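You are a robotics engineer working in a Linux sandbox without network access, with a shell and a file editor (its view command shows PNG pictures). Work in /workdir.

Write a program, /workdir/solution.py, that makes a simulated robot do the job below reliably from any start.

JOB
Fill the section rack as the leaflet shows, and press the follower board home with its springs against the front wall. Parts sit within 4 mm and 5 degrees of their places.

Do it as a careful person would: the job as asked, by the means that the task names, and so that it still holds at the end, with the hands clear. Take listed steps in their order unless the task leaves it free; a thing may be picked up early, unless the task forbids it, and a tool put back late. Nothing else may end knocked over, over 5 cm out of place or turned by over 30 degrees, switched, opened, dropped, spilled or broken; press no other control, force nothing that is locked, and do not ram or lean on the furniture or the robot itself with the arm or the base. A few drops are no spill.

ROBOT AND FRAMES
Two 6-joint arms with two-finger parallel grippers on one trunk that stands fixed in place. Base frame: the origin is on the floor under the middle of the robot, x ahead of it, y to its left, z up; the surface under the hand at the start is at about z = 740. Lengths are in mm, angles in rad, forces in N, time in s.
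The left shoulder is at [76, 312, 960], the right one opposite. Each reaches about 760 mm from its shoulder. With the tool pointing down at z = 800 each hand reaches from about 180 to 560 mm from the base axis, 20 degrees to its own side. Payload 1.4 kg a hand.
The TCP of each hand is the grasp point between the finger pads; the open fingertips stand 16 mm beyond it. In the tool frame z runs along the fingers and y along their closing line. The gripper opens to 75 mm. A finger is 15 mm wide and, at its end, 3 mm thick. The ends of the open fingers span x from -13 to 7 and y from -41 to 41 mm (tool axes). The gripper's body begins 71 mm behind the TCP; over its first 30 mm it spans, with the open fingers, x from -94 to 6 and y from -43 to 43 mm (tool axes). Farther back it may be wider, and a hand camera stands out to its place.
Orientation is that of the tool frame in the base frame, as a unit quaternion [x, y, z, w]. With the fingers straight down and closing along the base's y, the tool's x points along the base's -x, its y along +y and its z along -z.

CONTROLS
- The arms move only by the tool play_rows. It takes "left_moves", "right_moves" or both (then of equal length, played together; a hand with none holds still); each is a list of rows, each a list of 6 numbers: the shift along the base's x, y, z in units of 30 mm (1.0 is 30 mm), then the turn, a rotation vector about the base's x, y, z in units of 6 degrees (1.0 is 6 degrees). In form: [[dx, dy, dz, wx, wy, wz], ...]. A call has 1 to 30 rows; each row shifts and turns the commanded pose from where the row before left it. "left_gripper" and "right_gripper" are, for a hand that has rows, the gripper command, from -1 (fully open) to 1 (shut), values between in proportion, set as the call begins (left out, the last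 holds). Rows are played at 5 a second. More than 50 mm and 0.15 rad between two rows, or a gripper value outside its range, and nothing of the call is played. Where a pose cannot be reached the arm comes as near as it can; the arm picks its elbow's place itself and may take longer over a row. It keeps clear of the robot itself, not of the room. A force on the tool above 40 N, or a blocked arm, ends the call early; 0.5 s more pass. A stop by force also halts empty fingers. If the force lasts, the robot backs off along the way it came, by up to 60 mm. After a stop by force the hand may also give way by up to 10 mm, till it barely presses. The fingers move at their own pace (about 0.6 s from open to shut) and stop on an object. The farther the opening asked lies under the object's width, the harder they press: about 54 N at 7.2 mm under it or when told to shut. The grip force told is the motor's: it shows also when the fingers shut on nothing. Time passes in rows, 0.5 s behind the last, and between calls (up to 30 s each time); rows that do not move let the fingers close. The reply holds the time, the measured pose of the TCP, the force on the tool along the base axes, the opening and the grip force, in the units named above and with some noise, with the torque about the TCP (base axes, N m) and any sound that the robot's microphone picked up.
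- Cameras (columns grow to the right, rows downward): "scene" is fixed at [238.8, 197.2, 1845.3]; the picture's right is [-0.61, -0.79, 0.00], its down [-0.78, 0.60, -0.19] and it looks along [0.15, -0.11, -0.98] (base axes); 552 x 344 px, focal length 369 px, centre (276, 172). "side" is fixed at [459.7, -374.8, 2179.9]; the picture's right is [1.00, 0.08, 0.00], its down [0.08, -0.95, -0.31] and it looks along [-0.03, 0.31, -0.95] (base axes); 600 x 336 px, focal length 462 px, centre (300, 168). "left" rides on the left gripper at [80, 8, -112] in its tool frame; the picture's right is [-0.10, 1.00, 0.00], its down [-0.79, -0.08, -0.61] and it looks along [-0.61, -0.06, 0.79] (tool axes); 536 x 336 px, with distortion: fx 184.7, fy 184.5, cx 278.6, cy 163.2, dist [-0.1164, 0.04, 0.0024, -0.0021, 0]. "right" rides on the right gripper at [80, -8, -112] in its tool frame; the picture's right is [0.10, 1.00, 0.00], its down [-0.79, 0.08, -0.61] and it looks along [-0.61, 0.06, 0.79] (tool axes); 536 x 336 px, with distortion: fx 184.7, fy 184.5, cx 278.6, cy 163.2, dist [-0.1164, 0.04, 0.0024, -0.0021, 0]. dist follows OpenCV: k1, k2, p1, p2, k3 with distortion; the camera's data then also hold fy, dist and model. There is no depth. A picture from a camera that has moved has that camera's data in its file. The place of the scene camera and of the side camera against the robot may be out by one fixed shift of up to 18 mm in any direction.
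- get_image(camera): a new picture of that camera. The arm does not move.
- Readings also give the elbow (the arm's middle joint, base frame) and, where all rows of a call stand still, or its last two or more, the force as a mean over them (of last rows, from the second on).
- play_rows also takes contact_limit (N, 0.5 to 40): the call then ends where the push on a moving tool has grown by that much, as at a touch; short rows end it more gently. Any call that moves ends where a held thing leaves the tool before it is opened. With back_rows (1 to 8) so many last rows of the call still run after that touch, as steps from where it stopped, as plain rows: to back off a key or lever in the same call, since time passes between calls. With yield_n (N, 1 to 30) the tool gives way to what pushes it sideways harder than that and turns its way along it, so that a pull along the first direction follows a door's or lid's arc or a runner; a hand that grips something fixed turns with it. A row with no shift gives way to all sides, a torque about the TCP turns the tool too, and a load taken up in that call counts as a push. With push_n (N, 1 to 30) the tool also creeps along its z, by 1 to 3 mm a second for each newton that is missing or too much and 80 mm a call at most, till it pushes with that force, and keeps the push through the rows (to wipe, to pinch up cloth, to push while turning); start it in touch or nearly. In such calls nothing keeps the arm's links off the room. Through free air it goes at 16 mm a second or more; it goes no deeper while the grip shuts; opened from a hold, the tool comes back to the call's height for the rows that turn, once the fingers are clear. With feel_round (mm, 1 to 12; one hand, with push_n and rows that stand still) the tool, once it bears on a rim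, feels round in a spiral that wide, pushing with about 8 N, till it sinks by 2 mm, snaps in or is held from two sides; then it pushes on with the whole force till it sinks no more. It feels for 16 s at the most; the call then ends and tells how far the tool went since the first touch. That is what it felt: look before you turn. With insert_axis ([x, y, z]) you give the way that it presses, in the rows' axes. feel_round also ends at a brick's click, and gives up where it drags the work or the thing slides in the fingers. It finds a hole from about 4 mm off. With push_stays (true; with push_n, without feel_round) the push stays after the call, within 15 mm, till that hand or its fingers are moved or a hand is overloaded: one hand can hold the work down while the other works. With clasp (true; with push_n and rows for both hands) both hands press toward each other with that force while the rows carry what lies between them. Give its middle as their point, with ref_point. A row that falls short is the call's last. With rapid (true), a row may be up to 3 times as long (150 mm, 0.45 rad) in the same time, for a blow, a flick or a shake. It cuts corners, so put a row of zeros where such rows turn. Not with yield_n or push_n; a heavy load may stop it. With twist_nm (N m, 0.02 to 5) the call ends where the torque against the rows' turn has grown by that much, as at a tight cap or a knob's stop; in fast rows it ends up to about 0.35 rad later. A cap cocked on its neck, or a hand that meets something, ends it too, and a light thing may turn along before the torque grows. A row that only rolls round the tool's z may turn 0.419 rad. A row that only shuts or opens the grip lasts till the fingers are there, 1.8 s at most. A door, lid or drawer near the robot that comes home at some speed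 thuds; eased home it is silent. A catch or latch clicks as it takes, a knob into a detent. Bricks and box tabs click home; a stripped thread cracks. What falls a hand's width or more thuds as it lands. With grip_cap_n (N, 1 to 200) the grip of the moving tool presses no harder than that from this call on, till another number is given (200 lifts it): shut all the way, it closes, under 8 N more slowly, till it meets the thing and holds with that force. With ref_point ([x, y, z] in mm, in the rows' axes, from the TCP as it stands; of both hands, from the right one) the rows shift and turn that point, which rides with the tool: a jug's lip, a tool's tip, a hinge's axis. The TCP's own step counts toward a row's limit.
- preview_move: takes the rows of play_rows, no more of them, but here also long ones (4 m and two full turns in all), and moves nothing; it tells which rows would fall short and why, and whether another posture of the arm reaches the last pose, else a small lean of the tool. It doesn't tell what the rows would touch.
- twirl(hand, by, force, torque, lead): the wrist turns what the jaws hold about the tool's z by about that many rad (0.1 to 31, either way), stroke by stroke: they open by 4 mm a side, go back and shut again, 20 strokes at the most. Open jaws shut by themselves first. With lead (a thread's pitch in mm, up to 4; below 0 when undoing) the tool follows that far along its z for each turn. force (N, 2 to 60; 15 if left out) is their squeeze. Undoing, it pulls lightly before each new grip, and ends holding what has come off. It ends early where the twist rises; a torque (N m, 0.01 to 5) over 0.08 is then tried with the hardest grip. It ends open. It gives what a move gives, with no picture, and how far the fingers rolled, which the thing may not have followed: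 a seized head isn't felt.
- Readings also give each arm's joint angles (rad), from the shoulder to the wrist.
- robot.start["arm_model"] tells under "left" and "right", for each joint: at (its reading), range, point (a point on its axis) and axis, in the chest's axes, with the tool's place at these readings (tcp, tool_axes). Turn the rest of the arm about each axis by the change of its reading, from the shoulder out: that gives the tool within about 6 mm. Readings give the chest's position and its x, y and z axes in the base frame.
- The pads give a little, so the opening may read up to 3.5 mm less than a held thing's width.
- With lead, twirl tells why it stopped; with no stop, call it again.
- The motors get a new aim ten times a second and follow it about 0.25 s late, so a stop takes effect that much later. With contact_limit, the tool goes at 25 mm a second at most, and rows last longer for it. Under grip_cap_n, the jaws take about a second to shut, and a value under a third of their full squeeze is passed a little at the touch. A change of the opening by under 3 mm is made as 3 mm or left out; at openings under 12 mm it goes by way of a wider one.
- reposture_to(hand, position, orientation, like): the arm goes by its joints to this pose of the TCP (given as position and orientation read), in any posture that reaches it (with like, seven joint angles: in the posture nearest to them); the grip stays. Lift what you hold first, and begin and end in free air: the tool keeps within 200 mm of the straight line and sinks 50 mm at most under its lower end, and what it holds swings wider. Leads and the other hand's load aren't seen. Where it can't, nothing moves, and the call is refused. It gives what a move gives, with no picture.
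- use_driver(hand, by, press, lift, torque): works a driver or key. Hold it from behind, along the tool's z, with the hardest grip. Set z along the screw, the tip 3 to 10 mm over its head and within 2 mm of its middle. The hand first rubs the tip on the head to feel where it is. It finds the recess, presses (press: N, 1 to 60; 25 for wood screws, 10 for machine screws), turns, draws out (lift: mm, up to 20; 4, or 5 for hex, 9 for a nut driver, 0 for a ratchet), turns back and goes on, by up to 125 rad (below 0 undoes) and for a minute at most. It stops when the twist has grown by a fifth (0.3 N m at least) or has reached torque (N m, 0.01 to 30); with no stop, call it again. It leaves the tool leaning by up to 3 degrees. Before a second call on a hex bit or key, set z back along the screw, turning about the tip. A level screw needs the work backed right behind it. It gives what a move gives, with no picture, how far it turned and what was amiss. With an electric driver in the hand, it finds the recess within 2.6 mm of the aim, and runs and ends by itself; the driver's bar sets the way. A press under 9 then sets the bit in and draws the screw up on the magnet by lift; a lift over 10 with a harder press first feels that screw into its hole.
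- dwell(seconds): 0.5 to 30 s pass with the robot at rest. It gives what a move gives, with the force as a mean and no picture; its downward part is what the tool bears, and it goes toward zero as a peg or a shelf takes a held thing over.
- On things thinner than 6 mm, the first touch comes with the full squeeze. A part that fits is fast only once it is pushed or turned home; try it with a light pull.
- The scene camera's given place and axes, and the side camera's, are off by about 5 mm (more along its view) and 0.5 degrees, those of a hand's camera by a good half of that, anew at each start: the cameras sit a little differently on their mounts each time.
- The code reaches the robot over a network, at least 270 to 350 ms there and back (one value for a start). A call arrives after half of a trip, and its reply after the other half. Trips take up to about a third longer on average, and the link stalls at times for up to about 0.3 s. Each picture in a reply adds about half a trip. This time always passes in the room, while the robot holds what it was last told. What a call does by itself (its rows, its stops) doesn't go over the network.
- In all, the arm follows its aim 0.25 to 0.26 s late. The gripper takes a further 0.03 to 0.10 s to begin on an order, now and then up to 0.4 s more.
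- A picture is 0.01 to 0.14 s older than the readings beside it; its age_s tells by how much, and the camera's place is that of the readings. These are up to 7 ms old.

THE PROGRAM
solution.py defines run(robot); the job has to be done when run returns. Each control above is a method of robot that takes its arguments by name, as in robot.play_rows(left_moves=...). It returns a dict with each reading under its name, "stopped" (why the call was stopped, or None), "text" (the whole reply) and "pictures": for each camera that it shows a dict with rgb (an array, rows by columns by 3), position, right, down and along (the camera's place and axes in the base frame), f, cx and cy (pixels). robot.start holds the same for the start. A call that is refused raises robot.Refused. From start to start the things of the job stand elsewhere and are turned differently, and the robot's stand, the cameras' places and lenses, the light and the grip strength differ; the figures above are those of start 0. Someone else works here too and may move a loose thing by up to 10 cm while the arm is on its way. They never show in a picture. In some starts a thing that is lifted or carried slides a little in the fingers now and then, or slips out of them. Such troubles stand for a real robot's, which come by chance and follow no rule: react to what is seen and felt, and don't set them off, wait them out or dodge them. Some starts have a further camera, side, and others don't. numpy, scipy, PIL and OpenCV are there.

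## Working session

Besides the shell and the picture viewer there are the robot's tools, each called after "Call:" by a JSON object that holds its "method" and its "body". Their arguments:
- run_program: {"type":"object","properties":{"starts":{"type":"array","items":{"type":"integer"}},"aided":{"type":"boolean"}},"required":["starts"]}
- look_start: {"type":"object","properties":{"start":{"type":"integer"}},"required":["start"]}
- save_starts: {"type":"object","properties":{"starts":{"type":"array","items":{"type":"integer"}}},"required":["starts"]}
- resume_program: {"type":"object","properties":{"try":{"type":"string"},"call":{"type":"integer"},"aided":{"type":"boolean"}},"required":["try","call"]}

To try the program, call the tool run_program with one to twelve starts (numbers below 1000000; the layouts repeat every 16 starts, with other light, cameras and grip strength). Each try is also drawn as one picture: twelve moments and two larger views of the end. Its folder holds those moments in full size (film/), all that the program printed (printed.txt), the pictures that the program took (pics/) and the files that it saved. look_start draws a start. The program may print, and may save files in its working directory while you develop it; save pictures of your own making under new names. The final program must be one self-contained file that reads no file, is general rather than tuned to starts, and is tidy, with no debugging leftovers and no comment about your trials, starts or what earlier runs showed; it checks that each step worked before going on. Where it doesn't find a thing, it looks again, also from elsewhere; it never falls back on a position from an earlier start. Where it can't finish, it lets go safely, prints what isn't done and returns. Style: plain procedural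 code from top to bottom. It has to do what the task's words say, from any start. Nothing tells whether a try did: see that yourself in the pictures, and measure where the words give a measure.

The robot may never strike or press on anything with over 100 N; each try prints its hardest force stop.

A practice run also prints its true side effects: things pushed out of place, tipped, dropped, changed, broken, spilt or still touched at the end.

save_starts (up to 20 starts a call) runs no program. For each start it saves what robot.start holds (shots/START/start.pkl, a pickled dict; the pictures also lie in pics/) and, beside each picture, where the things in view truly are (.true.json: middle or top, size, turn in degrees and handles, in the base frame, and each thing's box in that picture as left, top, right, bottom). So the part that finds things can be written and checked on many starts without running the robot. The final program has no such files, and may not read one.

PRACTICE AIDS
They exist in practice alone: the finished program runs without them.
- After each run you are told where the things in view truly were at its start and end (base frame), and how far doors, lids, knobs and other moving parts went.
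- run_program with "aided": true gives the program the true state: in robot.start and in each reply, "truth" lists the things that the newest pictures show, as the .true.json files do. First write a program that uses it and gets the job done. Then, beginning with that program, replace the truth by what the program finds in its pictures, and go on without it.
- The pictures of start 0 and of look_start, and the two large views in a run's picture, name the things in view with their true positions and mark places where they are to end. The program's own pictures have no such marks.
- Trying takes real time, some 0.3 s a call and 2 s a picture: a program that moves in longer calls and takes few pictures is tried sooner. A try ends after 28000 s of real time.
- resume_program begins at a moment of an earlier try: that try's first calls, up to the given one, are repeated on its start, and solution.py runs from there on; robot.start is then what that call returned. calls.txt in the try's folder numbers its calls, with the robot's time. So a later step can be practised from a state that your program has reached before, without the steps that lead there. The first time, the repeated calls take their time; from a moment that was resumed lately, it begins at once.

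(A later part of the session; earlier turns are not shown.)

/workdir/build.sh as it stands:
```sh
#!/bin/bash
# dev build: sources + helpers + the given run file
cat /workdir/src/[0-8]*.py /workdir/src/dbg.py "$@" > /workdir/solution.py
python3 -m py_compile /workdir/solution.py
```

Call:
{"method": "run_program", "body": {"starts": [209,210,211,212,213,214,215,216,217,218,219,220]}}

```text
start 209: the program ran to its end; ended at 1426 s after 618 calls; force stops 0; side effects: none; picture: runs/063_start209/film.png
truly, at the start (base frame, mm): section rack middle [486.0, 77.0, 798.0], turned -90.0 degrees; separator middle [475.0, 489.0, 792.0], turned 0.0 degrees; separator middle [475.0, 456.0, 792.0], turned 0.0 degrees; separator middle [475.0, 421.0, 792.0], turned 0.0 degrees; comb section middle [561.0, 332.0, 794.0], turned -93.0 degrees; comb section middle [580.0, -123.0, 794.0], turned -92.0 degrees; comb section middle [476.0, 334.0, 794.0], turned -82.0 degrees; comb section middle [487.0, -129.0, 794.0], turned -88.0 degrees; comb section middle [398.0, 310.0, 794.0], turned -86.0 degrees; comb section middle [402.0, -158.0, 794.0], turned -102.0 degrees; comb section middle [329.0, 268.0, 794.0], turned -91.0 degrees; comb section middle [298.0, -12.0, 794.0], turned -75.0 degrees; sprung follower board middle [475.0, -254.0, 802.0], turned -180.0 degrees; divider middle [355.0, -798.0, 800.0], turned 0.0 degrees
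truly, at the end (base frame, mm): section rack middle [477.0, 62.0, 798.0], turned -90.0 degrees; separator middle [436.0, 63.0, 800.0], turned -90.0 degrees; separator middle [488.0, 62.0, 800.0], turned -90.0 degrees; separator middle [540.0, 63.0, 800.0], turned -90.0 degrees; comb section middle [462.0, 117.0, 800.0], turned -90.0 degrees; comb section middle [410.0, 116.0, 800.0], turned -89.0 degrees; comb section middle [514.0, 118.0, 800.0], turned 90.0 degrees; comb section middle [462.0, 8.0, 800.0], turned -90.0 degrees; comb section middle [565.0, 118.0, 800.0], turned 90.0 degrees; comb section middle [410.0, 7.0, 800.0], turned -90.0 degrees; comb section middle [566.0, 9.0, 800.0], turned -90.0 degrees; comb section middle [515.0, 9.0, 800.0], turned -90.0 degrees; sprung follower board middle [374.0, 62.0, 801.0], turned -90.0 degrees

start 210: the program ran to its end; ended at 1060 s after 421 calls; force stops 0; side effects: none; picture: runs/063_start210/film.png
truly, at the start (base frame, mm): section rack middle [481.0, 37.0, 798.0], turned -99.0 degrees; separator middle [475.0, 439.0, 792.0], turned 0.0 degrees; separator middle [475.0, 406.0, 792.0], turned 0.0 degrees; separator middle [475.0, 371.0, 792.0], turned 0.0 degrees; comb section middle [603.0, 273.0, 794.0], turned -66.0 degrees; comb section middle [621.0, -177.0, 794.0], turned -118.0 degrees; comb section middle [497.0, 266.0, 794.0], turned -93.0 degrees; comb section middle [517.0, -205.0, 794.0], turned -86.0 degrees; comb section middle [397.0, 265.0, 794.0], turned -80.0 degrees; comb section middle [443.0, -215.0, 794.0], turned -95.0 degrees; comb section middle [306.0, 277.0, 794.0], turned -79.0 degrees; comb section middle [303.0, -189.0, 794.0], turned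 -70.0 degrees; sprung follower board middle [475.0, -304.0, 802.0], turned -180.0 degrees
truly, at the end (base frame, mm): section rack middle [387.0, 52.0, 798.0], turned -100.0 degrees; separator middle [352.0, 71.0, 840.0], turned -98.0 degrees; separator middle [448.0, 41.0, 800.0], turned -100.0 degrees; separator middle [397.0, 50.0, 800.0], turned -100.0 degrees; comb section middle [603.0, 273.0, 794.0], turned -66.0 degrees; comb section middle [621.0, -177.0, 794.0], turned -118.0 degrees; comb section middle [497.0, 266.0, 794.0], turned -93.0 degrees; comb section middle [517.0, -205.0, 794.0], turned -86.0 degrees; comb section middle [397.0, 265.0, 794.0], turned -80.0 degrees; comb section middle [443.0, -215.0, 794.0], turned -95.0 degrees; comb section middle [306.0, 277.0, 794.0], turned -79.0 degrees; comb section middle [303.0, -189.0, 794.0], turned -70.0 degrees; sprung follower board middle [475.0, -304.0, 802.0], turned -180.0 degrees
Taking a fresh look, since the separator is not where it should be.
Taking a fresh look, since the separator is not where it should be.
Taking a fresh look, since the separator is not where it should be.
Taking a fresh look, since the separator is not where it should be.
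Taking a fresh look, since the separator is not where it should be.
Not done, since the separator is not where it should be. Still to go in: section, section, section, section, section, section, section, section, follower.

start 211: the program ran to its end; ended at 1363 s after 577 calls; force stops 0; side effects: none; picture: runs/063_start211/film.png
truly, at the start (base frame, mm): section rack middle [448.0, -11.0, 798.0], turned -81.0 degrees; separator middle [425.0, 389.0, 792.0], turned 0.0 degrees; separator middle [425.0, 356.0, 792.0], turned 0.0 degrees; separator middle [425.0, 321.0, 792.0], turned 0.0 degrees; comb section middle [570.0, 219.0, 794.0], turned -69.0 degrees; comb section middle [578.0, -240.0, 794.0], turned -91.0 degrees; comb section middle [429.0, 204.0, 794.0], turned -81.0 degrees; comb section middle [455.0, -238.0, 794.0], turned -77.0 degrees; comb section middle [352.0, 227.0, 794.0], turned -92.0 degrees; comb section middle [353.0, -228.0, 794.0], turned -86.0 degrees; comb section middle [237.0, 223.0, 794.0], turned -80.0 degrees; comb section middle [254.0, -197.0, 794.0], turned 176.0 degrees; sprung follower board middle [425.0, -354.0, 802.0], turned -180.0 degrees
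truly, at the end (base frame, mm): section rack middle [430.0, 11.0, 798.0], turned -82.0 degrees; separator middle [390.0, 5.0, 800.0], turned -82.0 degrees; separator middle [441.0, 12.0, 800.0], turned -82.0 degrees; separator middle [492.0, 19.0, 800.0], turned -82.0 degrees; comb section middle [372.0, -51.0, 800.0], turned -82.0 degrees; comb section middle [408.0, 62.0, 800.0], turned -82.0 degrees; comb section middle [510.0, 77.0, 800.0], turned -82.0 degrees; comb section middle [525.0, -30.0, 800.0], turned 98.0 degrees; comb section middle [460.0, 70.0, 800.0], turned 98.0 degrees; comb section middle [475.0, -37.0, 800.0], turned 98.0 degrees; comb section middle [356.0, 56.0, 800.0], turned -82.0 degrees; comb section middle [423.0, -45.0, 800.0], turned -82.0 degrees; sprung follower board middle [329.0, -3.0, 801.0], turned -82.0 degrees

start 212: the program ran to its end; ended at 1367 s after 589 calls; force stops 0; side effects: none; picture: runs/063_start212/film.png
truly, at the start (base frame, mm): section rack middle [440.0, 129.0, 798.0], turned -89.0 degrees; separator middle [425.0, 539.0, 792.0], turned 0.0 degrees; separator middle [425.0, 506.0, 792.0], turned 0.0 degrees; separator middle [425.0, 471.0, 792.0], turned 0.0 degrees; comb section middle [542.0, 344.0, 794.0], turned 153.0 degrees; comb section middle [539.0, -92.0, 794.0], turned -103.0 degrees; comb section middle [429.0, 326.0, 794.0], turned -104.0 degrees; comb section middle [448.0, -79.0, 794.0], turned -90.0 degrees; comb section middle [346.0, 341.0, 794.0], turned -82.0 degrees; comb section middle [349.0, -112.0, 794.0], turned 108.0 degrees; comb section middle [240.0, 387.0, 794.0], turned -97.0 degrees; comb section middle [240.0, -99.0, 794.0], turned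 -120.0 degrees; sprung follower board middle [425.0, -204.0, 802.0], turned -180.0 degrees; leaflet middle [735.0, 229.0, 873.0], turned -96.0 degrees
truly, at the end (base frame, mm): section rack middle [427.0, 132.0, 798.0], turned -89.0 degrees; separator middle [438.0, 133.0, 800.0], turned -89.0 degrees; separator middle [387.0, 131.0, 800.0], turned -89.0 degrees; separator middle [490.0, 133.0, 800.0], turned -89.0 degrees; comb section middle [466.0, 78.0, 800.0], turned 91.0 degrees; comb section middle [360.0, 184.0, 800.0], turned -89.0 degrees; comb section middle [515.0, 189.0, 800.0], turned 91.0 degrees; comb section middle [362.0, 75.0, 800.0], turned -89.0 degrees; comb section middle [517.0, 80.0, 800.0], turned 91.0 degrees; comb section middle [413.0, 77.0, 800.0], turned 91.0 degrees; comb section middle [464.0, 187.0, 800.0], turned 91.0 degrees; comb section middle [411.0, 186.0, 800.0], turned -89.0 degrees; sprung follower board middle [325.0, 129.0, 801.0], turned -89.0 degrees; divider middle [305.0, -748.0, 800.0], turned 0.0 degrees; mini frame middle [480.0, -743.0, 799.0], turned 0.0 degrees

start 213: the program ran to its end; ended at 1249 s after 549 calls; force stops 0; side effects: none; picture: runs/063_start213/film.png
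truly, at the start (base frame, mm): section rack middle [360.0, 40.0, 798.0], turned -90.0 degrees; separator middle [375.0, 439.0, 792.0], turned 0.0 degrees; separator middle [375.0, 406.0, 792.0], turned 0.0 degrees; separator middle [375.0, 371.0, 792.0], turned 0.0 degrees; comb section middle [463.0, 286.0, 794.0], turned -93.0 degrees; comb section middle [491.0, -180.0, 794.0], turned 84.0 degrees; comb section middle [379.0, 270.0, 794.0], turned -76.0 degrees; comb section middle [394.0, -193.0, 794.0], turned -81.0 degrees; comb section middle [292.0, 239.0, 794.0], turned -96.0 degrees; comb section middle [305.0, -166.0, 794.0], turned -90.0 degrees; comb section middle [195.0, 262.0, 794.0], turned -81.0 degrees; comb section middle [231.0, -137.0, 796.0], turned -39.0 degrees; sprung follower board middle [375.0, -304.0, 802.0], turned 180.0 degrees; leaflet middle [641.0, 161.0, 873.0], turned -98.0 degrees
truly, at the end (base frame, mm): section rack middle [360.0, 40.0, 798.0], turned -90.0 degrees; separator middle [320.0, 40.0, 800.0], turned -90.0 degrees; separator middle [423.0, 41.0, 800.0], turned -90.0 degrees; separator middle [371.0, 40.0, 800.0], turned -90.0 degrees; comb section middle [448.0, -14.0, 800.0], turned 90.0 degrees; comb section middle [346.0, -15.0, 800.0], turned 90.0 degrees; comb section middle [398.0, 95.0, 800.0], turned 90.0 degrees; comb section middle [397.0, -14.0, 800.0], turned 91.0 degrees; comb section middle [449.0, 95.0, 800.0], turned 90.0 degrees; comb section middle [295.0, -15.0, 800.0], turned -90.0 degrees; comb section middle [295.0, 94.0, 800.0], turned -90.0 degrees; comb section middle [346.0, 94.0, 800.0], turned -90.0 degrees; sprung follower board middle [258.0, 40.0, 801.0], turned -90.0 degrees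; leaflet middle [641.0, 161.0, 873.0], turned -98.0 degrees

start 214: the program ran to its end; ended at 1289 s after 548 calls; force stops 0; side effects: none; picture: runs/063_start214/film.png
truly, at the start (base frame, mm): section rack middle [401.0, 150.0, 798.0], turned -86.0 degrees; separator middle [425.0, 539.0, 792.0], turned 0.0 degrees; separator middle [425.0, 506.0, 792.0], turned 0.0 degrees; separator middle [425.0, 471.0, 792.0], turned 0.0 degrees; comb section middle [543.0, 362.0, 794.0], turned -117.0 degrees; comb section middle [551.0, -55.0, 794.0], turned 156.0 degrees; comb section middle [426.0, 354.0, 794.0], turned -92.0 degrees; comb section middle [433.0, -85.0, 794.0], turned -86.0 degrees; comb section middle [343.0, 356.0, 794.0], turned -84.0 degrees; comb section middle [340.0, -98.0, 794.0], turned -83.0 degrees; comb section middle [250.0, 402.0, 794.0], turned -91.0 degrees; comb section middle [246.0, -93.0, 794.0], turned -95.0 degrees; sprung follower board middle [425.0, -204.0, 802.0], turned -180.0 degrees
truly, at the end (base frame, mm): section rack middle [401.0, 150.0, 798.0], turned -86.0 degrees; separator middle [412.0, 150.0, 800.0], turned 94.0 degrees; separator middle [361.0, 148.0, 800.0], turned -86.0 degrees; separator middle [464.0, 154.0, 800.0], turned -86.0 degrees; comb section middle [390.0, 96.0, 800.0], turned 94.0 degrees; comb section middle [331.0, 200.0, 800.0], turned -86.0 degrees; comb section middle [486.0, 211.0, 800.0], turned 94.0 degrees; comb section middle [340.0, 91.0, 800.0], turned -86.0 degrees; comb section middle [493.0, 102.0, 800.0], turned 94.0 degrees; comb section middle [441.0, 98.0, 800.0], turned -86.0 degrees; comb section middle [435.0, 207.0, 800.0], turned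 94.0 degrees; comb section middle [383.0, 204.0, 800.0], turned -86.0 degrees; sprung follower board middle [300.0, 144.0, 801.0], turned -86.0 degrees; divider middle [305.0, -748.0, 800.0], turned 0.0 degrees; mini frame middle [480.0, -743.0, 799.0], turned 0.0 degrees

start 215: the program ran to its end; ended at 1531 s after 653 calls; force stops 0; side effects: none; picture: runs/063_start215/film.png
truly, at the start (base frame, mm): section rack middle [451.0, 54.0, 798.0], turned -93.0 degrees; separator middle [425.0, 439.0, 792.0], turned 0.0 degrees; separator middle [425.0, 406.0, 792.0], turned 0.0 degrees; separator middle [425.0, 371.0, 792.0], turned 0.0 degrees; comb section middle [500.0, 265.0, 794.0], turned -90.0 degrees; comb section middle [576.0, -165.0, 794.0], turned -76.0 degrees; comb section middle [433.0, 280.0, 794.0], turned -91.0 degrees; comb section middle [442.0, -201.0, 794.0], turned -73.0 degrees; comb section middle [342.0, 266.0, 794.0], turned -85.0 degrees; comb section middle [347.0, -158.0, 794.0], turned -84.0 degrees; comb section middle [233.0, 233.0, 794.0], turned -76.0 degrees; comb section middle [232.0, -74.0, 794.0], turned -86.0 degrees; sprung follower board middle [425.0, -304.0, 802.0], turned -180.0 degrees
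truly, at the end (base frame, mm): section rack middle [439.0, 53.0, 798.0], turned -93.0 degrees; separator middle [399.0, 55.0, 800.0], turned -93.0 degrees; separator middle [502.0, 48.0, 800.0], turned -93.0 degrees; separator middle [451.0, 51.0, 800.0], turned -93.0 degrees; comb section middle [428.0, 108.0, 800.0], turned 87.0 degrees; comb section middle [370.0, 3.0, 800.0], turned -94.0 degrees; comb section middle [531.0, 102.0, 800.0], turned 87.0 degrees; comb section middle [422.0, -1.0, 800.0], turned 87.0 degrees; comb section middle [525.0, -7.0, 800.0], turned 87.0 degrees; comb section middle [474.0, -3.0, 800.0], turned -93.0 degrees; comb section middle [376.0, 111.0, 800.0], turned -94.0 degrees; comb section middle [480.0, 105.0, 800.0], turned 87.0 degrees; sprung follower board middle [337.0, 59.0, 801.0], turned -93.0 degrees

start 216: the program ran to its end; ended at 1380 s after 605 calls; force stops 0; side effects: none; picture: runs/063_start216/film.png
truly, at the start (base frame, mm): section rack middle [406.0, -9.0, 798.0], turned 169.0 degrees; separator middle [425.0, 389.0, 792.0], turned 0.0 degrees; separator middle [425.0, 356.0, 792.0], turned 0.0 degrees; separator middle [425.0, 321.0, 792.0], turned 0.0 degrees; comb section middle [510.0, 227.0, 794.0], turned -92.0 degrees; comb section middle [545.0, -252.0, 794.0], turned -93.0 degrees; comb section middle [434.0, 207.0, 794.0], turned -91.0 degrees; comb section middle [470.0, -265.0, 794.0], turned -98.0 degrees; comb section middle [360.0, 224.0, 794.0], turned -83.0 degrees; comb section middle [347.0, -263.0, 794.0], turned -85.0 degrees; comb section middle [249.0, 242.0, 794.0], turned 25.0 degrees; comb section middle [223.0, -244.0, 794.0], turned -91.0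 degrees; sprung follower board middle [425.0, -354.0, 802.0], turned -180.0 degrees
truly, at the end (base frame, mm): section rack middle [392.0, -17.0, 798.0], turned 171.0 degrees; separator middle [389.0, -28.0, 800.0], turned -9.0 degrees; separator middle [380.0, -79.0, 800.0], turned -10.0 degrees; separator middle [398.0, 23.0, 800.0], turned -10.0 degrees; comb section middle [447.0, -12.0, 800.0], turned 171.0 degrees; comb section middle [331.0, -45.0, 800.0], turned -9.0 degrees; comb section middle [438.0, -62.0, 800.0], turned -10.0 degrees; comb section middle [323.0, -96.0, 800.0], turned -10.0 degrees; comb section middle [340.0, 6.0, 800.0], turned -9.0 degrees; comb section middle [430.0, -114.0, 800.0], turned -9.0 degrees; comb section middle [348.0, 57.0, 800.0], turned -9.0 degrees; comb section middle [455.0, 39.0, 800.0], turned -9.0 degrees; sprung follower board middle [408.0, 83.0, 801.0], turned 171.0 degrees

start 217: the program ran to its end; ended at 1401 s after 599 calls; force stops 0; side effects: none; picture: runs/063_start217/film.png
truly, at the start (base frame, mm): section rack middle [506.0, 78.0, 798.0], turned -96.0 degrees; separator middle [475.0, 489.0, 792.0], turned 0.0 degrees; separator middle [475.0, 456.0, 792.0], turned 0.0 degrees; separator middle [475.0, 421.0, 792.0], turned 0.0 degrees; comb section middle [556.0, 321.0, 794.0], turned -88.0 degrees; comb section middle [561.0, -131.0, 794.0], turned -85.0 degrees; comb section middle [480.0, 304.0, 794.0], turned -93.0 degrees; comb section middle [480.0, -126.0, 794.0], turned -90.0 degrees; comb section middle [404.0, 326.0, 794.0], turned -93.0 degrees; comb section middle [398.0, -145.0, 794.0], turned -94.0 degrees; comb section middle [291.0,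 330.0, 794.0], turned -118.0 degrees; comb section middle [283.0, -72.0, 794.0], turned -108.0 degrees; sprung follower board middle [475.0, -254.0, 802.0], turned -180.0 degrees
truly, at the end (base frame, mm): section rack middle [494.0, 102.0, 798.0], turned -96.0 degrees; separator middle [454.0, 106.0, 800.0], turned -96.0 degrees; separator middle [505.0, 100.0, 800.0], turned -96.0 degrees; separator middle [556.0, 94.0, 800.0], turned -96.0 degrees; comb section middle [485.0, 158.0, 800.0], turned -96.0 degrees; comb section middle [433.0, 163.0, 800.0], turned -96.0 degrees; comb section middle [576.0, 39.0, 800.0], turned -96.0 degrees; comb section middle [473.0, 50.0, 800.0], turned -96.0 degrees; comb section middle [588.0, 147.0, 800.0], turned 84.0 degrees; comb section middle [421.0, 55.0, 800.0], turned -96.0 degrees; comb section middle [537.0, 153.0, 800.0], turned -96.0 degrees; comb section middle [526.0, 45.0, 800.0], turned -96.0 degrees; sprung follower board middle [392.0, 113.0, 801.0], turned -96.0 degrees

start 218: the program ran to its end; ended at 1376 s after 588 calls; force stops 0; side effects: none; picture: runs/063_start218/film.png
truly, at the start (base frame, mm): section rack middle [441.0, -26.0, 798.0], turned -86.0 degrees; separator middle [475.0, 389.0, 792.0], turned 0.0 degrees; separator middle [475.0, 356.0, 792.0], turned 0.0 degrees; separator middle [475.0, 321.0, 792.0], turned 0.0 degrees; comb section middle [564.0, 188.0, 794.0], turned -90.0 degrees; comb section middle [568.0, -246.0, 794.0], turned -94.0 degrees; comb section middle [475.0, 210.0, 794.0], turned -87.0 degrees; comb section middle [492.0, -231.0, 794.0], turned -86.0 degrees; comb section middle [394.0, 215.0, 794.0], turned 87.0 degrees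; comb section middle [402.0, -256.0, 794.0], turned -100.0 degrees; comb section middle [311.0, 223.0, 794.0], turned -90.0 degrees; comb section middle [311.0, -272.0, 794.0], turned -94.0 degrees; sprung follower board middle [475.0, -354.0, 802.0], turned -180.0 degrees
truly, at the end (base frame, mm): section rack middle [430.0, -38.0, 798.0], turned -85.0 degrees; separator middle [441.0, -38.0, 800.0], turned -85.0 degrees; separator middle [492.0, -33.0, 800.0], turned -85.0 degrees; separator middle [390.0, -43.0, 800.0], turned -85.0 degrees; comb section middle [369.0, -98.0, 800.0], turned -85.0 degrees; comb section middle [462.0, 19.0, 800.0], turned -85.0 degrees; comb section middle [359.0, 10.0, 800.0], turned 95.0 degrees; comb section middle [513.0, 24.0, 800.0], turned -85.0 degrees; comb section middle [410.0, 15.0, 800.0], turned -85.0 degrees; comb section middle [523.0, -85.0, 800.0], turned 95.0 degrees; comb section middle [420.0, -93.0, 800.0], turned -84.0 degrees; comb section middle [473.0, -89.0, 800.0], turned 95.0 degrees; sprung follower board middle [328.0, -48.0, 801.0], turned -85.0 degrees

start 219: the program ran to its end; ended at 1520 s after 654 calls; force stops 0; side effects: none; picture: runs/063_start219/film.png
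truly, at the start (base frame, mm): section rack middle [453.0, 83.0, 798.0], turned -88.0 degrees; separator middle [425.0, 489.0, 792.0], turned 0.0 degrees; separator middle [425.0, 456.0, 792.0], turned 0.0 degrees; separator middle [425.0, 421.0, 792.0], turned 0.0 degrees; comb section middle [541.0, 314.0, 794.0], turned -123.0 degrees; comb section middle [595.0, -128.0, 794.0], turned -175.0 degrees; comb section middle [442.0, 322.0, 794.0], turned -86.0 degrees; comb section middle [444.0, -163.0, 794.0], turned -58.0 degrees; comb section middle [346.0, 289.0, 794.0], turned -86.0 degrees; comb section middle [348.0, -118.0, 794.0], turned -82.0 degrees; comb section middle [245.0, 196.0, 794.0], turned -74.0 degrees; comb section middle [215.0, -8.0, 794.0], turned -90.0 degrees; sprung follower board middle [425.0, -254.0, 802.0], turned -180.0 degrees
truly, at the end (base frame, mm): section rack middle [435.0, 83.0, 798.0], turned -89.0 degrees; separator middle [447.0, 84.0, 800.0], turned -89.0 degrees; separator middle [395.0, 83.0, 800.0], turned -89.0 degrees; separator middle [498.0, 85.0, 800.0], turned -89.0 degrees; comb section middle [525.0, 31.0, 800.0], turned 91.0 degrees; comb section middle [370.0, 27.0, 800.0], turned -89.0 degrees; comb section middle [472.0, 139.0, 800.0], turned 91.0 degrees; comb section middle [422.0, 28.0, 800.0], turned 91.0 degrees; comb section middle [523.0, 140.0, 800.0], turned 91.0 degrees; comb section middle [474.0, 30.0, 800.0], turned -89.0 degrees; comb section middle [419.0, 137.0, 800.0], turned 91.0 degrees; comb section middle [368.0, 137.0, 800.0], turned 91.0 degrees; sprung follower board middle [333.0, 81.0, 801.0], turned -89.0 degrees

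start 220: the program ran to its end; ended at 1610 s after 690 calls; force stops 0; side effects: none; picture: runs/063_start220/film.png
truly, at the start (base frame, mm): section rack middle [495.0, -64.0, 798.0], turned -86.0 degrees; separator middle [525.0, 339.0, 792.0], turned 0.0 degrees; separator middle [525.0, 306.0, 792.0], turned 0.0 degrees; separator middle [525.0, 271.0, 792.0], turned 0.0 degrees; comb section middle [624.0, 190.0, 794.0], turned -103.0 degrees; comb section middle [639.0, -283.0, 794.0], turned -81.0 degrees; comb section middle [538.0, 138.0, 794.0], turned -77.0 degrees; comb section middle [549.0, -303.0, 794.0], turned -106.0 degrees; comb section middle [449.0, 151.0, 794.0], turned -99.0 degrees; comb section middle [447.0, -270.0, 794.0], turned -95.0 degrees; comb section middle [333.0, 171.0, 794.0], turned -74.0 degrees; comb section middle [313.0, -241.0, 794.0], turned -86.0 degrees; sprung follower board middle [525.0, -404.0, 802.0], turned -180.0 degrees
truly, at the end (base frame, mm): section rack middle [473.0, -64.0, 798.0], turned -86.0 degrees; separator middle [484.0, -64.0, 800.0], turned -86.0 degrees; separator middle [433.0, -67.0, 800.0], turned -86.0 degrees; separator middle [536.0, -59.0, 800.0], turned -86.0 degrees; comb section middle [402.0, -14.0, 800.0], turned -86.0 degrees; comb section middle [411.0, -122.0, 800.0], turned 94.0 degrees; comb section middle [462.0, -119.0, 800.0], turned -86.0 degrees; comb section middle [515.0, -116.0, 800.0], turned -86.0 degrees; comb section middle [455.0, -11.0, 800.0], turned 94.0 degrees; comb section middle [557.0, -2.0, 800.0], turned -86.0 degrees; comb section middle [507.0, -6.0, 800.0], turned -86.0 degrees; comb section middle [566.0, -112.0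, 800.0], turned 94.0 degrees; sprung follower board middle [371.0, -71.0, 801.0], turned -86.0 degrees
```

View /workdir/runs/063_start210/film.png

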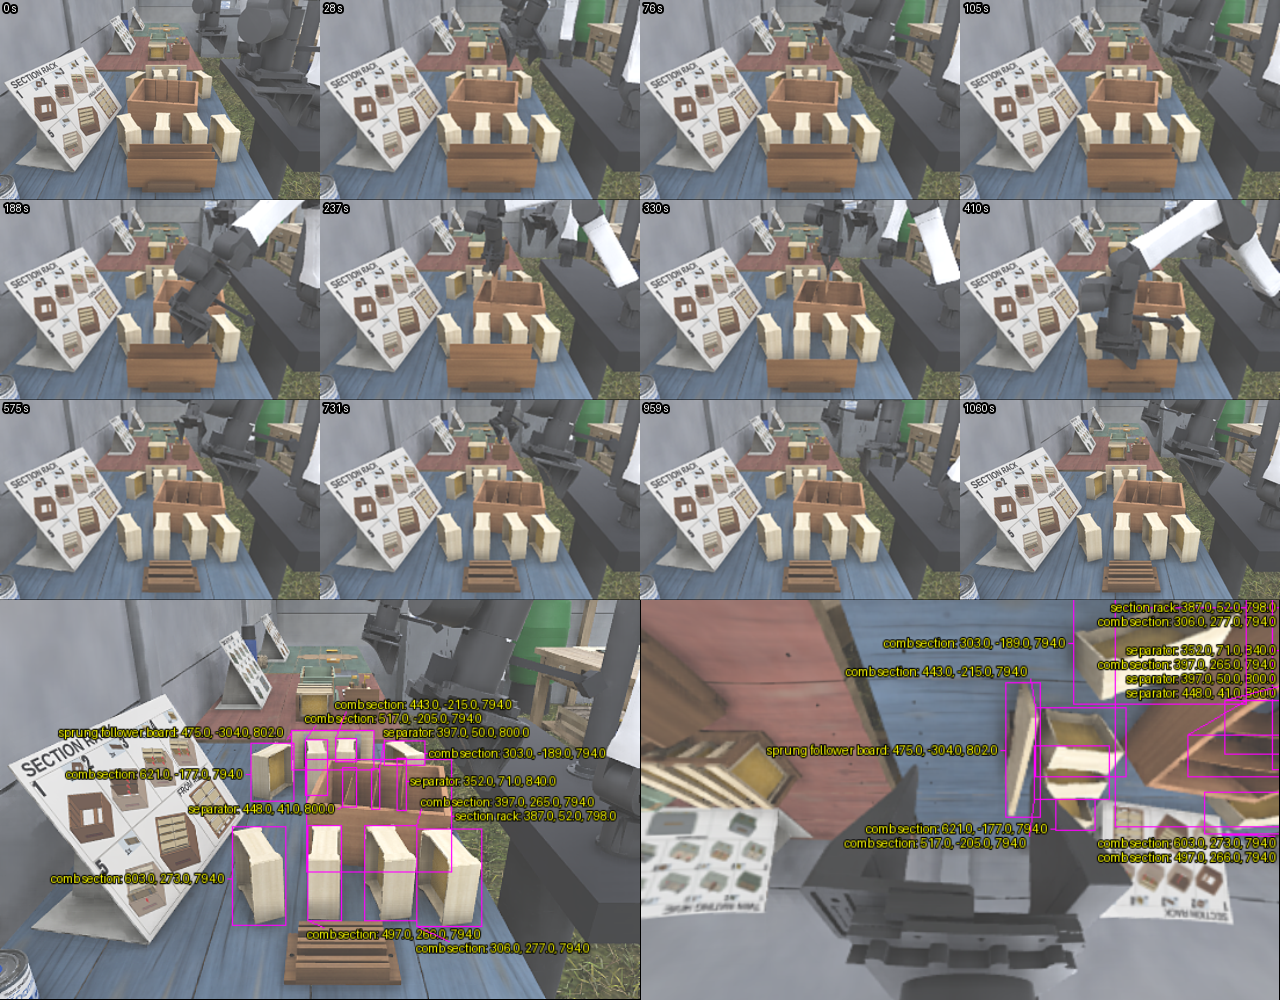

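```bash
cd /workdir && ls runs/063_start210 runs/063_start210/pics | head -150 | tr '\n' ' '; echo; sed -n 1,5p runs/063_start210/calls.txt | cut -c1-200; grep -n "get_image" runs/063_start210/calls.txt | cut -c1-80 | sed -n 18,75p
```

```text
runs/063_start210: calls.txt film film.png pics printed.txt solution.py  runs/063_start210/pics: 000_left.json 000_left.png 000_right.json 000_right.png 000_scene.json 000_scene.png 000_side.json 000_side.png 009_left.json 009_left.png 012_left.json 012_left.png 014_left.json 014_left.png 017_left.json 017_left.png 019_left.json 019_left.png 022_left.json 022_left.png 025_left.json 025_left.png 027_left.json 027_left.png 030_left.json 030_left.png 035_right.json 035_right.png 038_right.json 038_right.png 040_right.json 040_right.png 043_right.json 043_right.png 045_right.json 045_right.png 048_right.json 048_right.png 051_right.json 051_right.png 053_right.json 053_right.png 056_right.json 056_right.png 065_left.json 065_left.png 077_left.json 077_left.png 084_left.json 084_left.png 091_left.json 091_left.png 097_left.json 097_left.png 098_right.json 098_right.png 105_left.json 105_left.png 106_right.json 106_right.png 109_left.json 109_left.png 110_right.json 110_right.png 126_left.json 126_left.png 127_right.json 127_right.png 134_left.json 134_left.png 135_right.json 135_right.png 142_left.json 142_left.png 149_left.json 149_left.png 153_left.json 153_left.png 154_right.json 154_right.png 168_left.json 168_left.png 169_right.json 169_right.png 172_left.json 172_left.png 173_right.json 173_right.png 189_left.json 189_left.png 190_right.json 190_right.png 197_left.json 197_left.png 198_right.json 198_right.png 204_left.json 204_left.png 210_left.json 210_left.png 213_left.json 213_left.png 214_right.json 214_right.png 219_left.json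 219_left.png 220_right.json 220_right.png 225_left.json 225_left.png 226_right.json 226_right.png 241_left.json 241_left.png 242_right.json 242_right.png 249_left.json 249_left.png 250_right.json 250_right.png 258_left.json 258_left.png 260_left.json 260_left.png 262_left.json 262_left.png 264_left.json 264_left.png 266_left.json 266_left.png 268_left.json 268_left.png 271_left.json 271_left.png 273_left.json 273_left.png 275_left.json 275_left.png 279_right.json 279_right.png 281_right.json 
1 3.3 s play_rows
2 4.3 s reposture_to
3 9.7 s play_rows
4 10.8 s reposture_to
5 12.6 s play_rows
43:43 100.6 s get_image
49:49 150.4 s get_image
59:59 172.4 s get_image
64:64 188.0 s get_image
70:70 198.5 s get_image
75:75 213.8 s get_image
76:76 214.3 s get_image
82:82 226.2 s get_image
83:83 226.6 s get_image
86:86 232.5 s get_image
87:87 232.9 s get_image
101:101 258.2 s get_image
102:102 258.7 s get_image
108:108 275.7 s get_image
109:109 276.1 s get_image
115:115 291.8 s get_image
121:121 302.3 s get_image
124:124 312.5 s get_image
125:125 312.9 s get_image
138:138 337.7 s get_image
139:139 338.1 s get_image
142:142 343.9 s get_image
143:143 344.3 s get_image
157:157 370.7 s get_image
158:158 371.2 s get_image
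164:164 388.3 s get_image
165:165 388.7 s get_image
171:171 405.8 s get_image
176:176 414.9 s get_image
179:179 424.2 s get_image
180:180 424.7 s get_image
184:184 433.4 s get_image
185:185 433.8 s get_image
190:190 444.2 s get_image
191:191 444.7 s get_image
205:205 471.4 s get_image
206:206 471.8 s get_image
212:212 493.4 s get_image
213:213 493.8 s get_image
220:220 515.1 s get_image
222:222 520.5 s get_image
224:224 524.6 s get_image
226:226 528.5 s get_image
228:228 533.4 s get_image
230:230 538.3 s get_image
232:232 544.0 s get_image
234:234 548.8 s get_image
236:236 552.9 s get_image
240:240 562.5 s get_image
242:242 567.7 s get_image
244:244 571.8 s get_image
246:246 575.7 s get_image
248:248 580.6 s get_image
250:250 585.5 s get_image
252:252 591.1 s get_image
254:254 596.0 s get_image
256:256 600.1 s get_image
262:262 627.9 s get_image
```

```bash
cd /workdir && python3 - <<'E'
import cv2, numpy as np
d='runs/063_start210/pics/'
rows=[]
for a,b in (('213_left','214_right'),('219_left','220_right'),('225_left','226_right'),('241_left','242_right'),('249_left','250_right')):
    ims=[cv2.imread(d+n+'.png') for n in (a,b)]
    ims=[cv2.resize(i,None,fx=1.4,fy=1.4,interpolation=cv2.INTER_CUBIC)[20:400] for i in ims]
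    for i,n in zip(ims,(a,b)): cv2.putText(i,n,(5,20),0,.7,(0,0,255),2)
    rows.append(np.hstack(ims))
cv2.imwrite('v/s210.png',np.vstack(rows))
E
sed -n 176,216p runs/063_start210/calls.txt | tr '\n' ';'
```

```text
176 414.9 s get_image;177 421.9 s play_rows;178 423.9 s play_rows;179 424.2 s get_image;180 424.7 s get_image;181 429.4 s play_rows;182 431.2 s play_rows;183 433.1 s play_rows;184 433.4 s get_image;185 433.8 s get_image;186 437.9 s play_rows;187 439.7 s play_rows;188 441.5 s play_rows;189 443.9 s play_rows;190 444.2 s get_image;191 444.7 s get_image;192 448.6 s play_rows;193 450.5 s play_rows;194 452.3 s play_rows;195 454.1 s play_rows;196 455.9 s play_rows;197 457.7 s play_rows;198 459.6 s play_rows;199 461.4 s play_rows;200 463.2 s play_rows;201 465.0 s play_rows;202 466.8 s play_rows;203 468.6 s play_rows;204 471.1 s play_rows;205 471.4 s get_image;206 471.8 s get_image;207 478.2 s play_rows;208 485.0 s play_rows;209 487.0 s play_rows;210 489.1 s play_rows;211 493.1 s play_rows;212 493.4 s get_image;213 493.8 s get_image;214 502.3 s play_rows;215 503.3 s reposture_to;216 508.9 s play_rows;
```

View /workdir/v/s210.png

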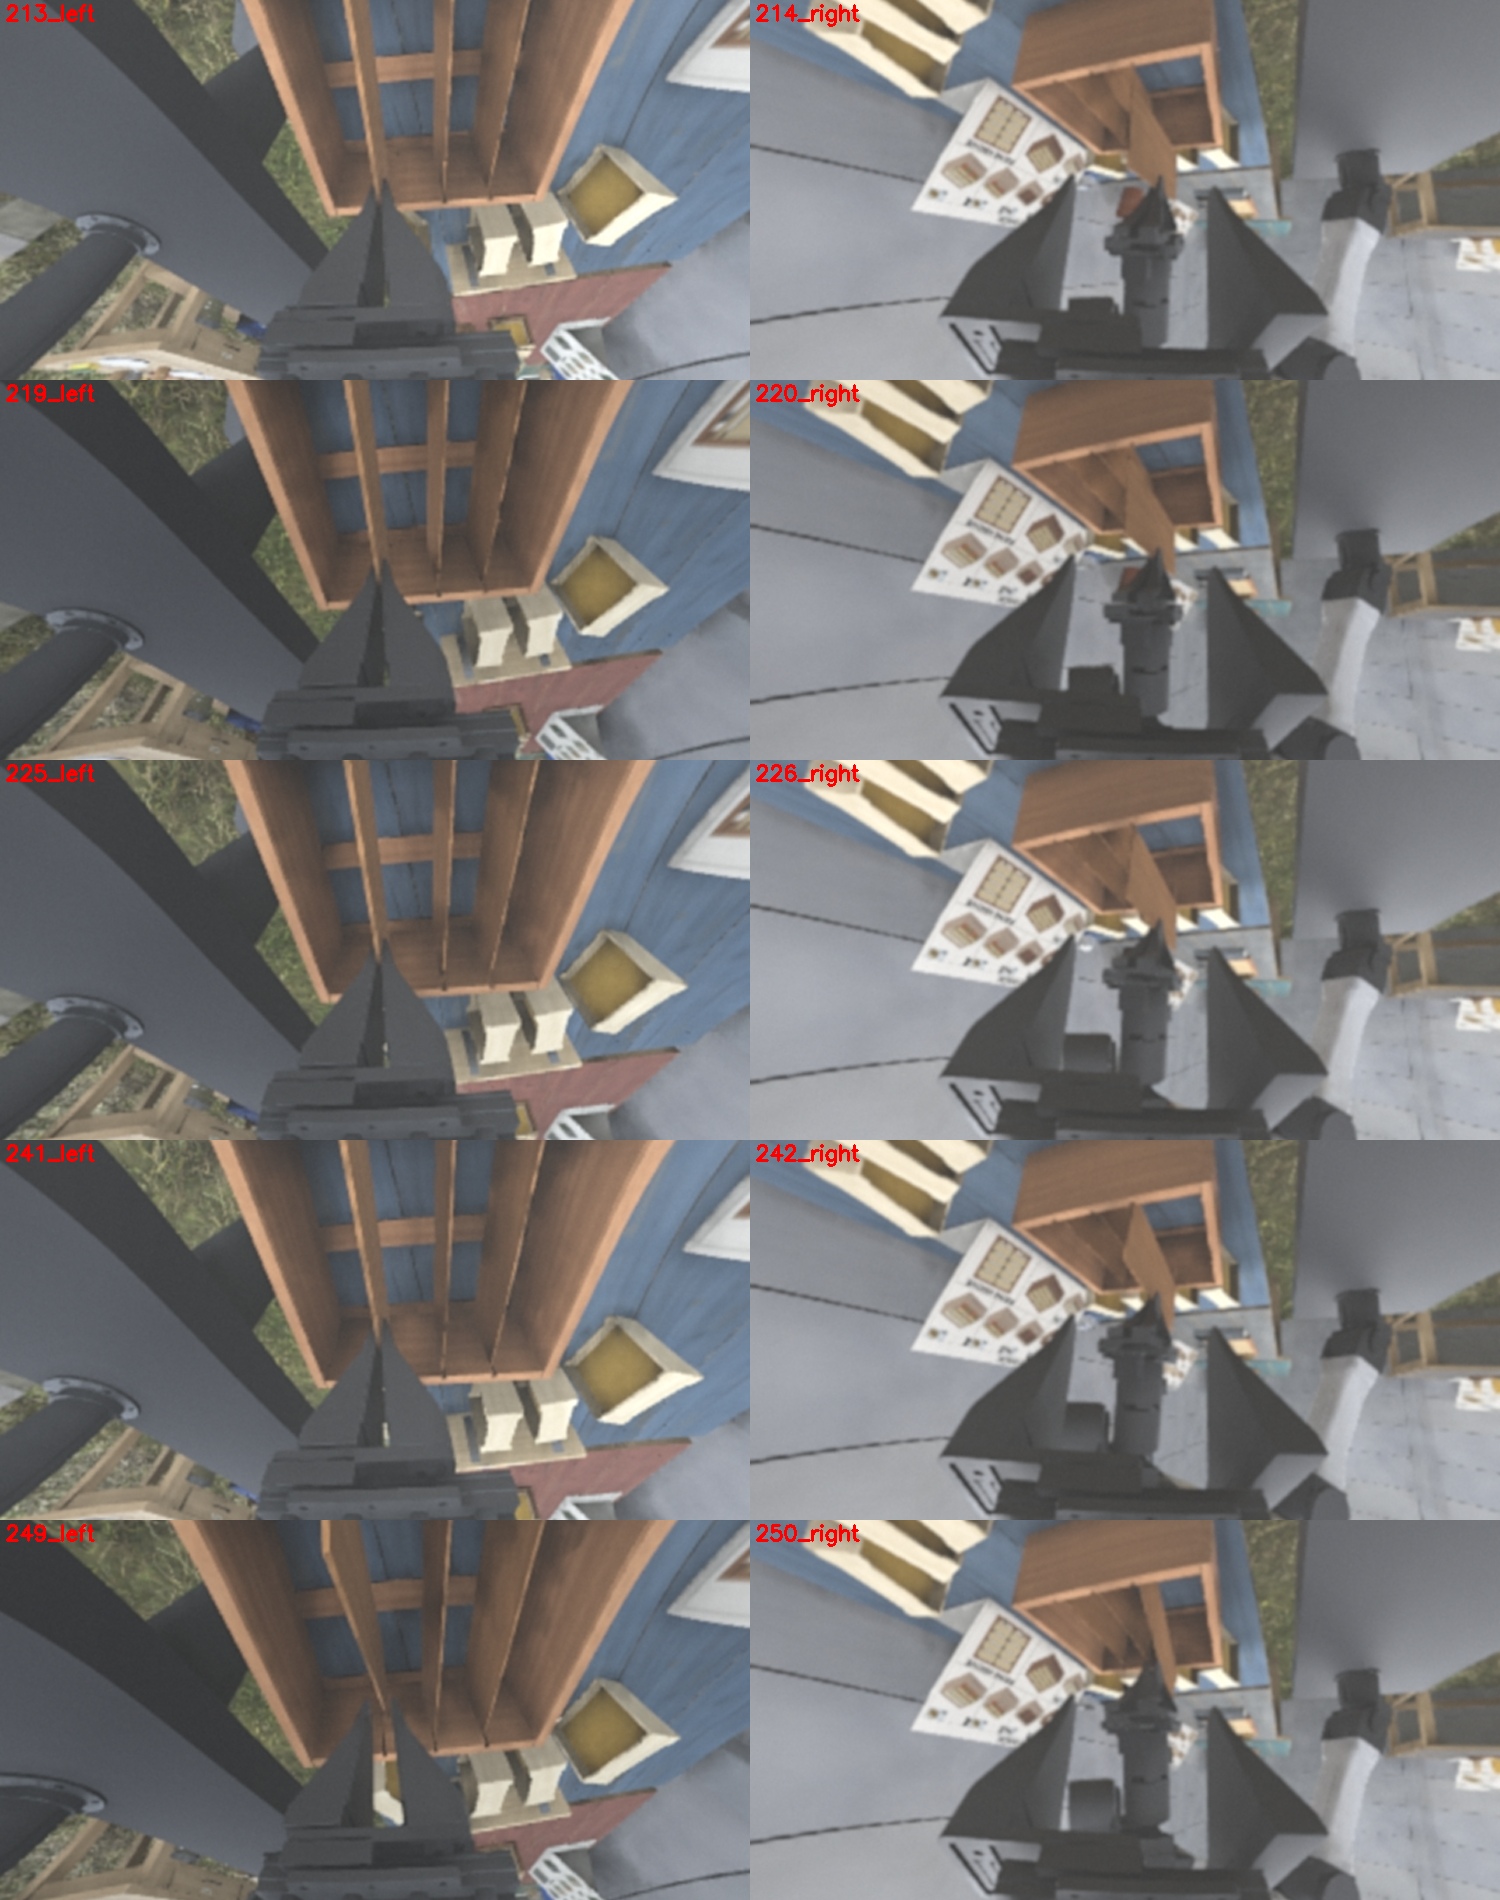

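```bash
cd /workdir && ./build.sh
```

```text
(no output)
```

Call:
{"method": "run_program", "body": {"starts": [210], "aided": true}}

```text
start 210: the program ran to its end; ended at 1770 s after 731 calls; force stops 0; side effects: none; picture: runs/064_start210/film.png
truly, at the start (base frame, mm): section rack middle [481.0, 37.0, 798.0], turned -99.0 degrees; separator middle [475.0, 439.0, 792.0], turned 0.0 degrees; separator middle [475.0, 406.0, 792.0], turned 0.0 degrees; separator middle [475.0, 371.0, 792.0], turned 0.0 degrees; comb section middle [603.0, 273.0, 794.0], turned -66.0 degrees; comb section middle [621.0, -177.0, 794.0], turned -118.0 degrees; comb section middle [497.0, 266.0, 794.0], turned -93.0 degrees; comb section middle [517.0, -205.0, 794.0], turned -86.0 degrees; comb section middle [397.0, 265.0, 794.0], turned -80.0 degrees; comb section middle [443.0, -215.0, 794.0], turned -95.0 degrees; comb section middle [306.0, 277.0, 794.0], turned -79.0 degrees; comb section middle [303.0, -189.0, 794.0], turned -70.0 degrees; sprung follower board middle [475.0, -304.0, 802.0], turned -180.0 degrees
truly, at the end (base frame, mm): section rack middle [478.0, 25.0, 798.0], turned -104.0 degrees; separator middle [439.0, 35.0, 800.0], turned -104.0 degrees; separator middle [489.0, 22.0, 800.0], turned -104.0 degrees; separator middle [539.0, 8.0, 800.0], turned -104.0 degrees; comb section middle [477.0, 81.0, 800.0], turned -104.0 degrees; comb section middle [427.0, 94.0, 800.0], turned -104.0 degrees; comb section middle [502.0, -36.0, 800.0], turned 76.0 degrees; comb section middle [399.0, -12.0, 800.0], turned 76.0 degrees; comb section middle [528.0, 69.0, 800.0], turned 76.0 degrees; comb section middle [450.0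, -25.0, 800.0], turned 76.0 degrees; comb section middle [578.0, 56.0, 800.0], turned 76.0 degrees; comb section middle [551.0, -50.0, 800.0], turned 76.0 degrees; sprung follower board middle [379.0, 50.0, 801.0], turned -104.0 degrees
Taking a fresh look, since the rack is not where it should be.
Taking a fresh look, since the left arm stopped short: None.
```

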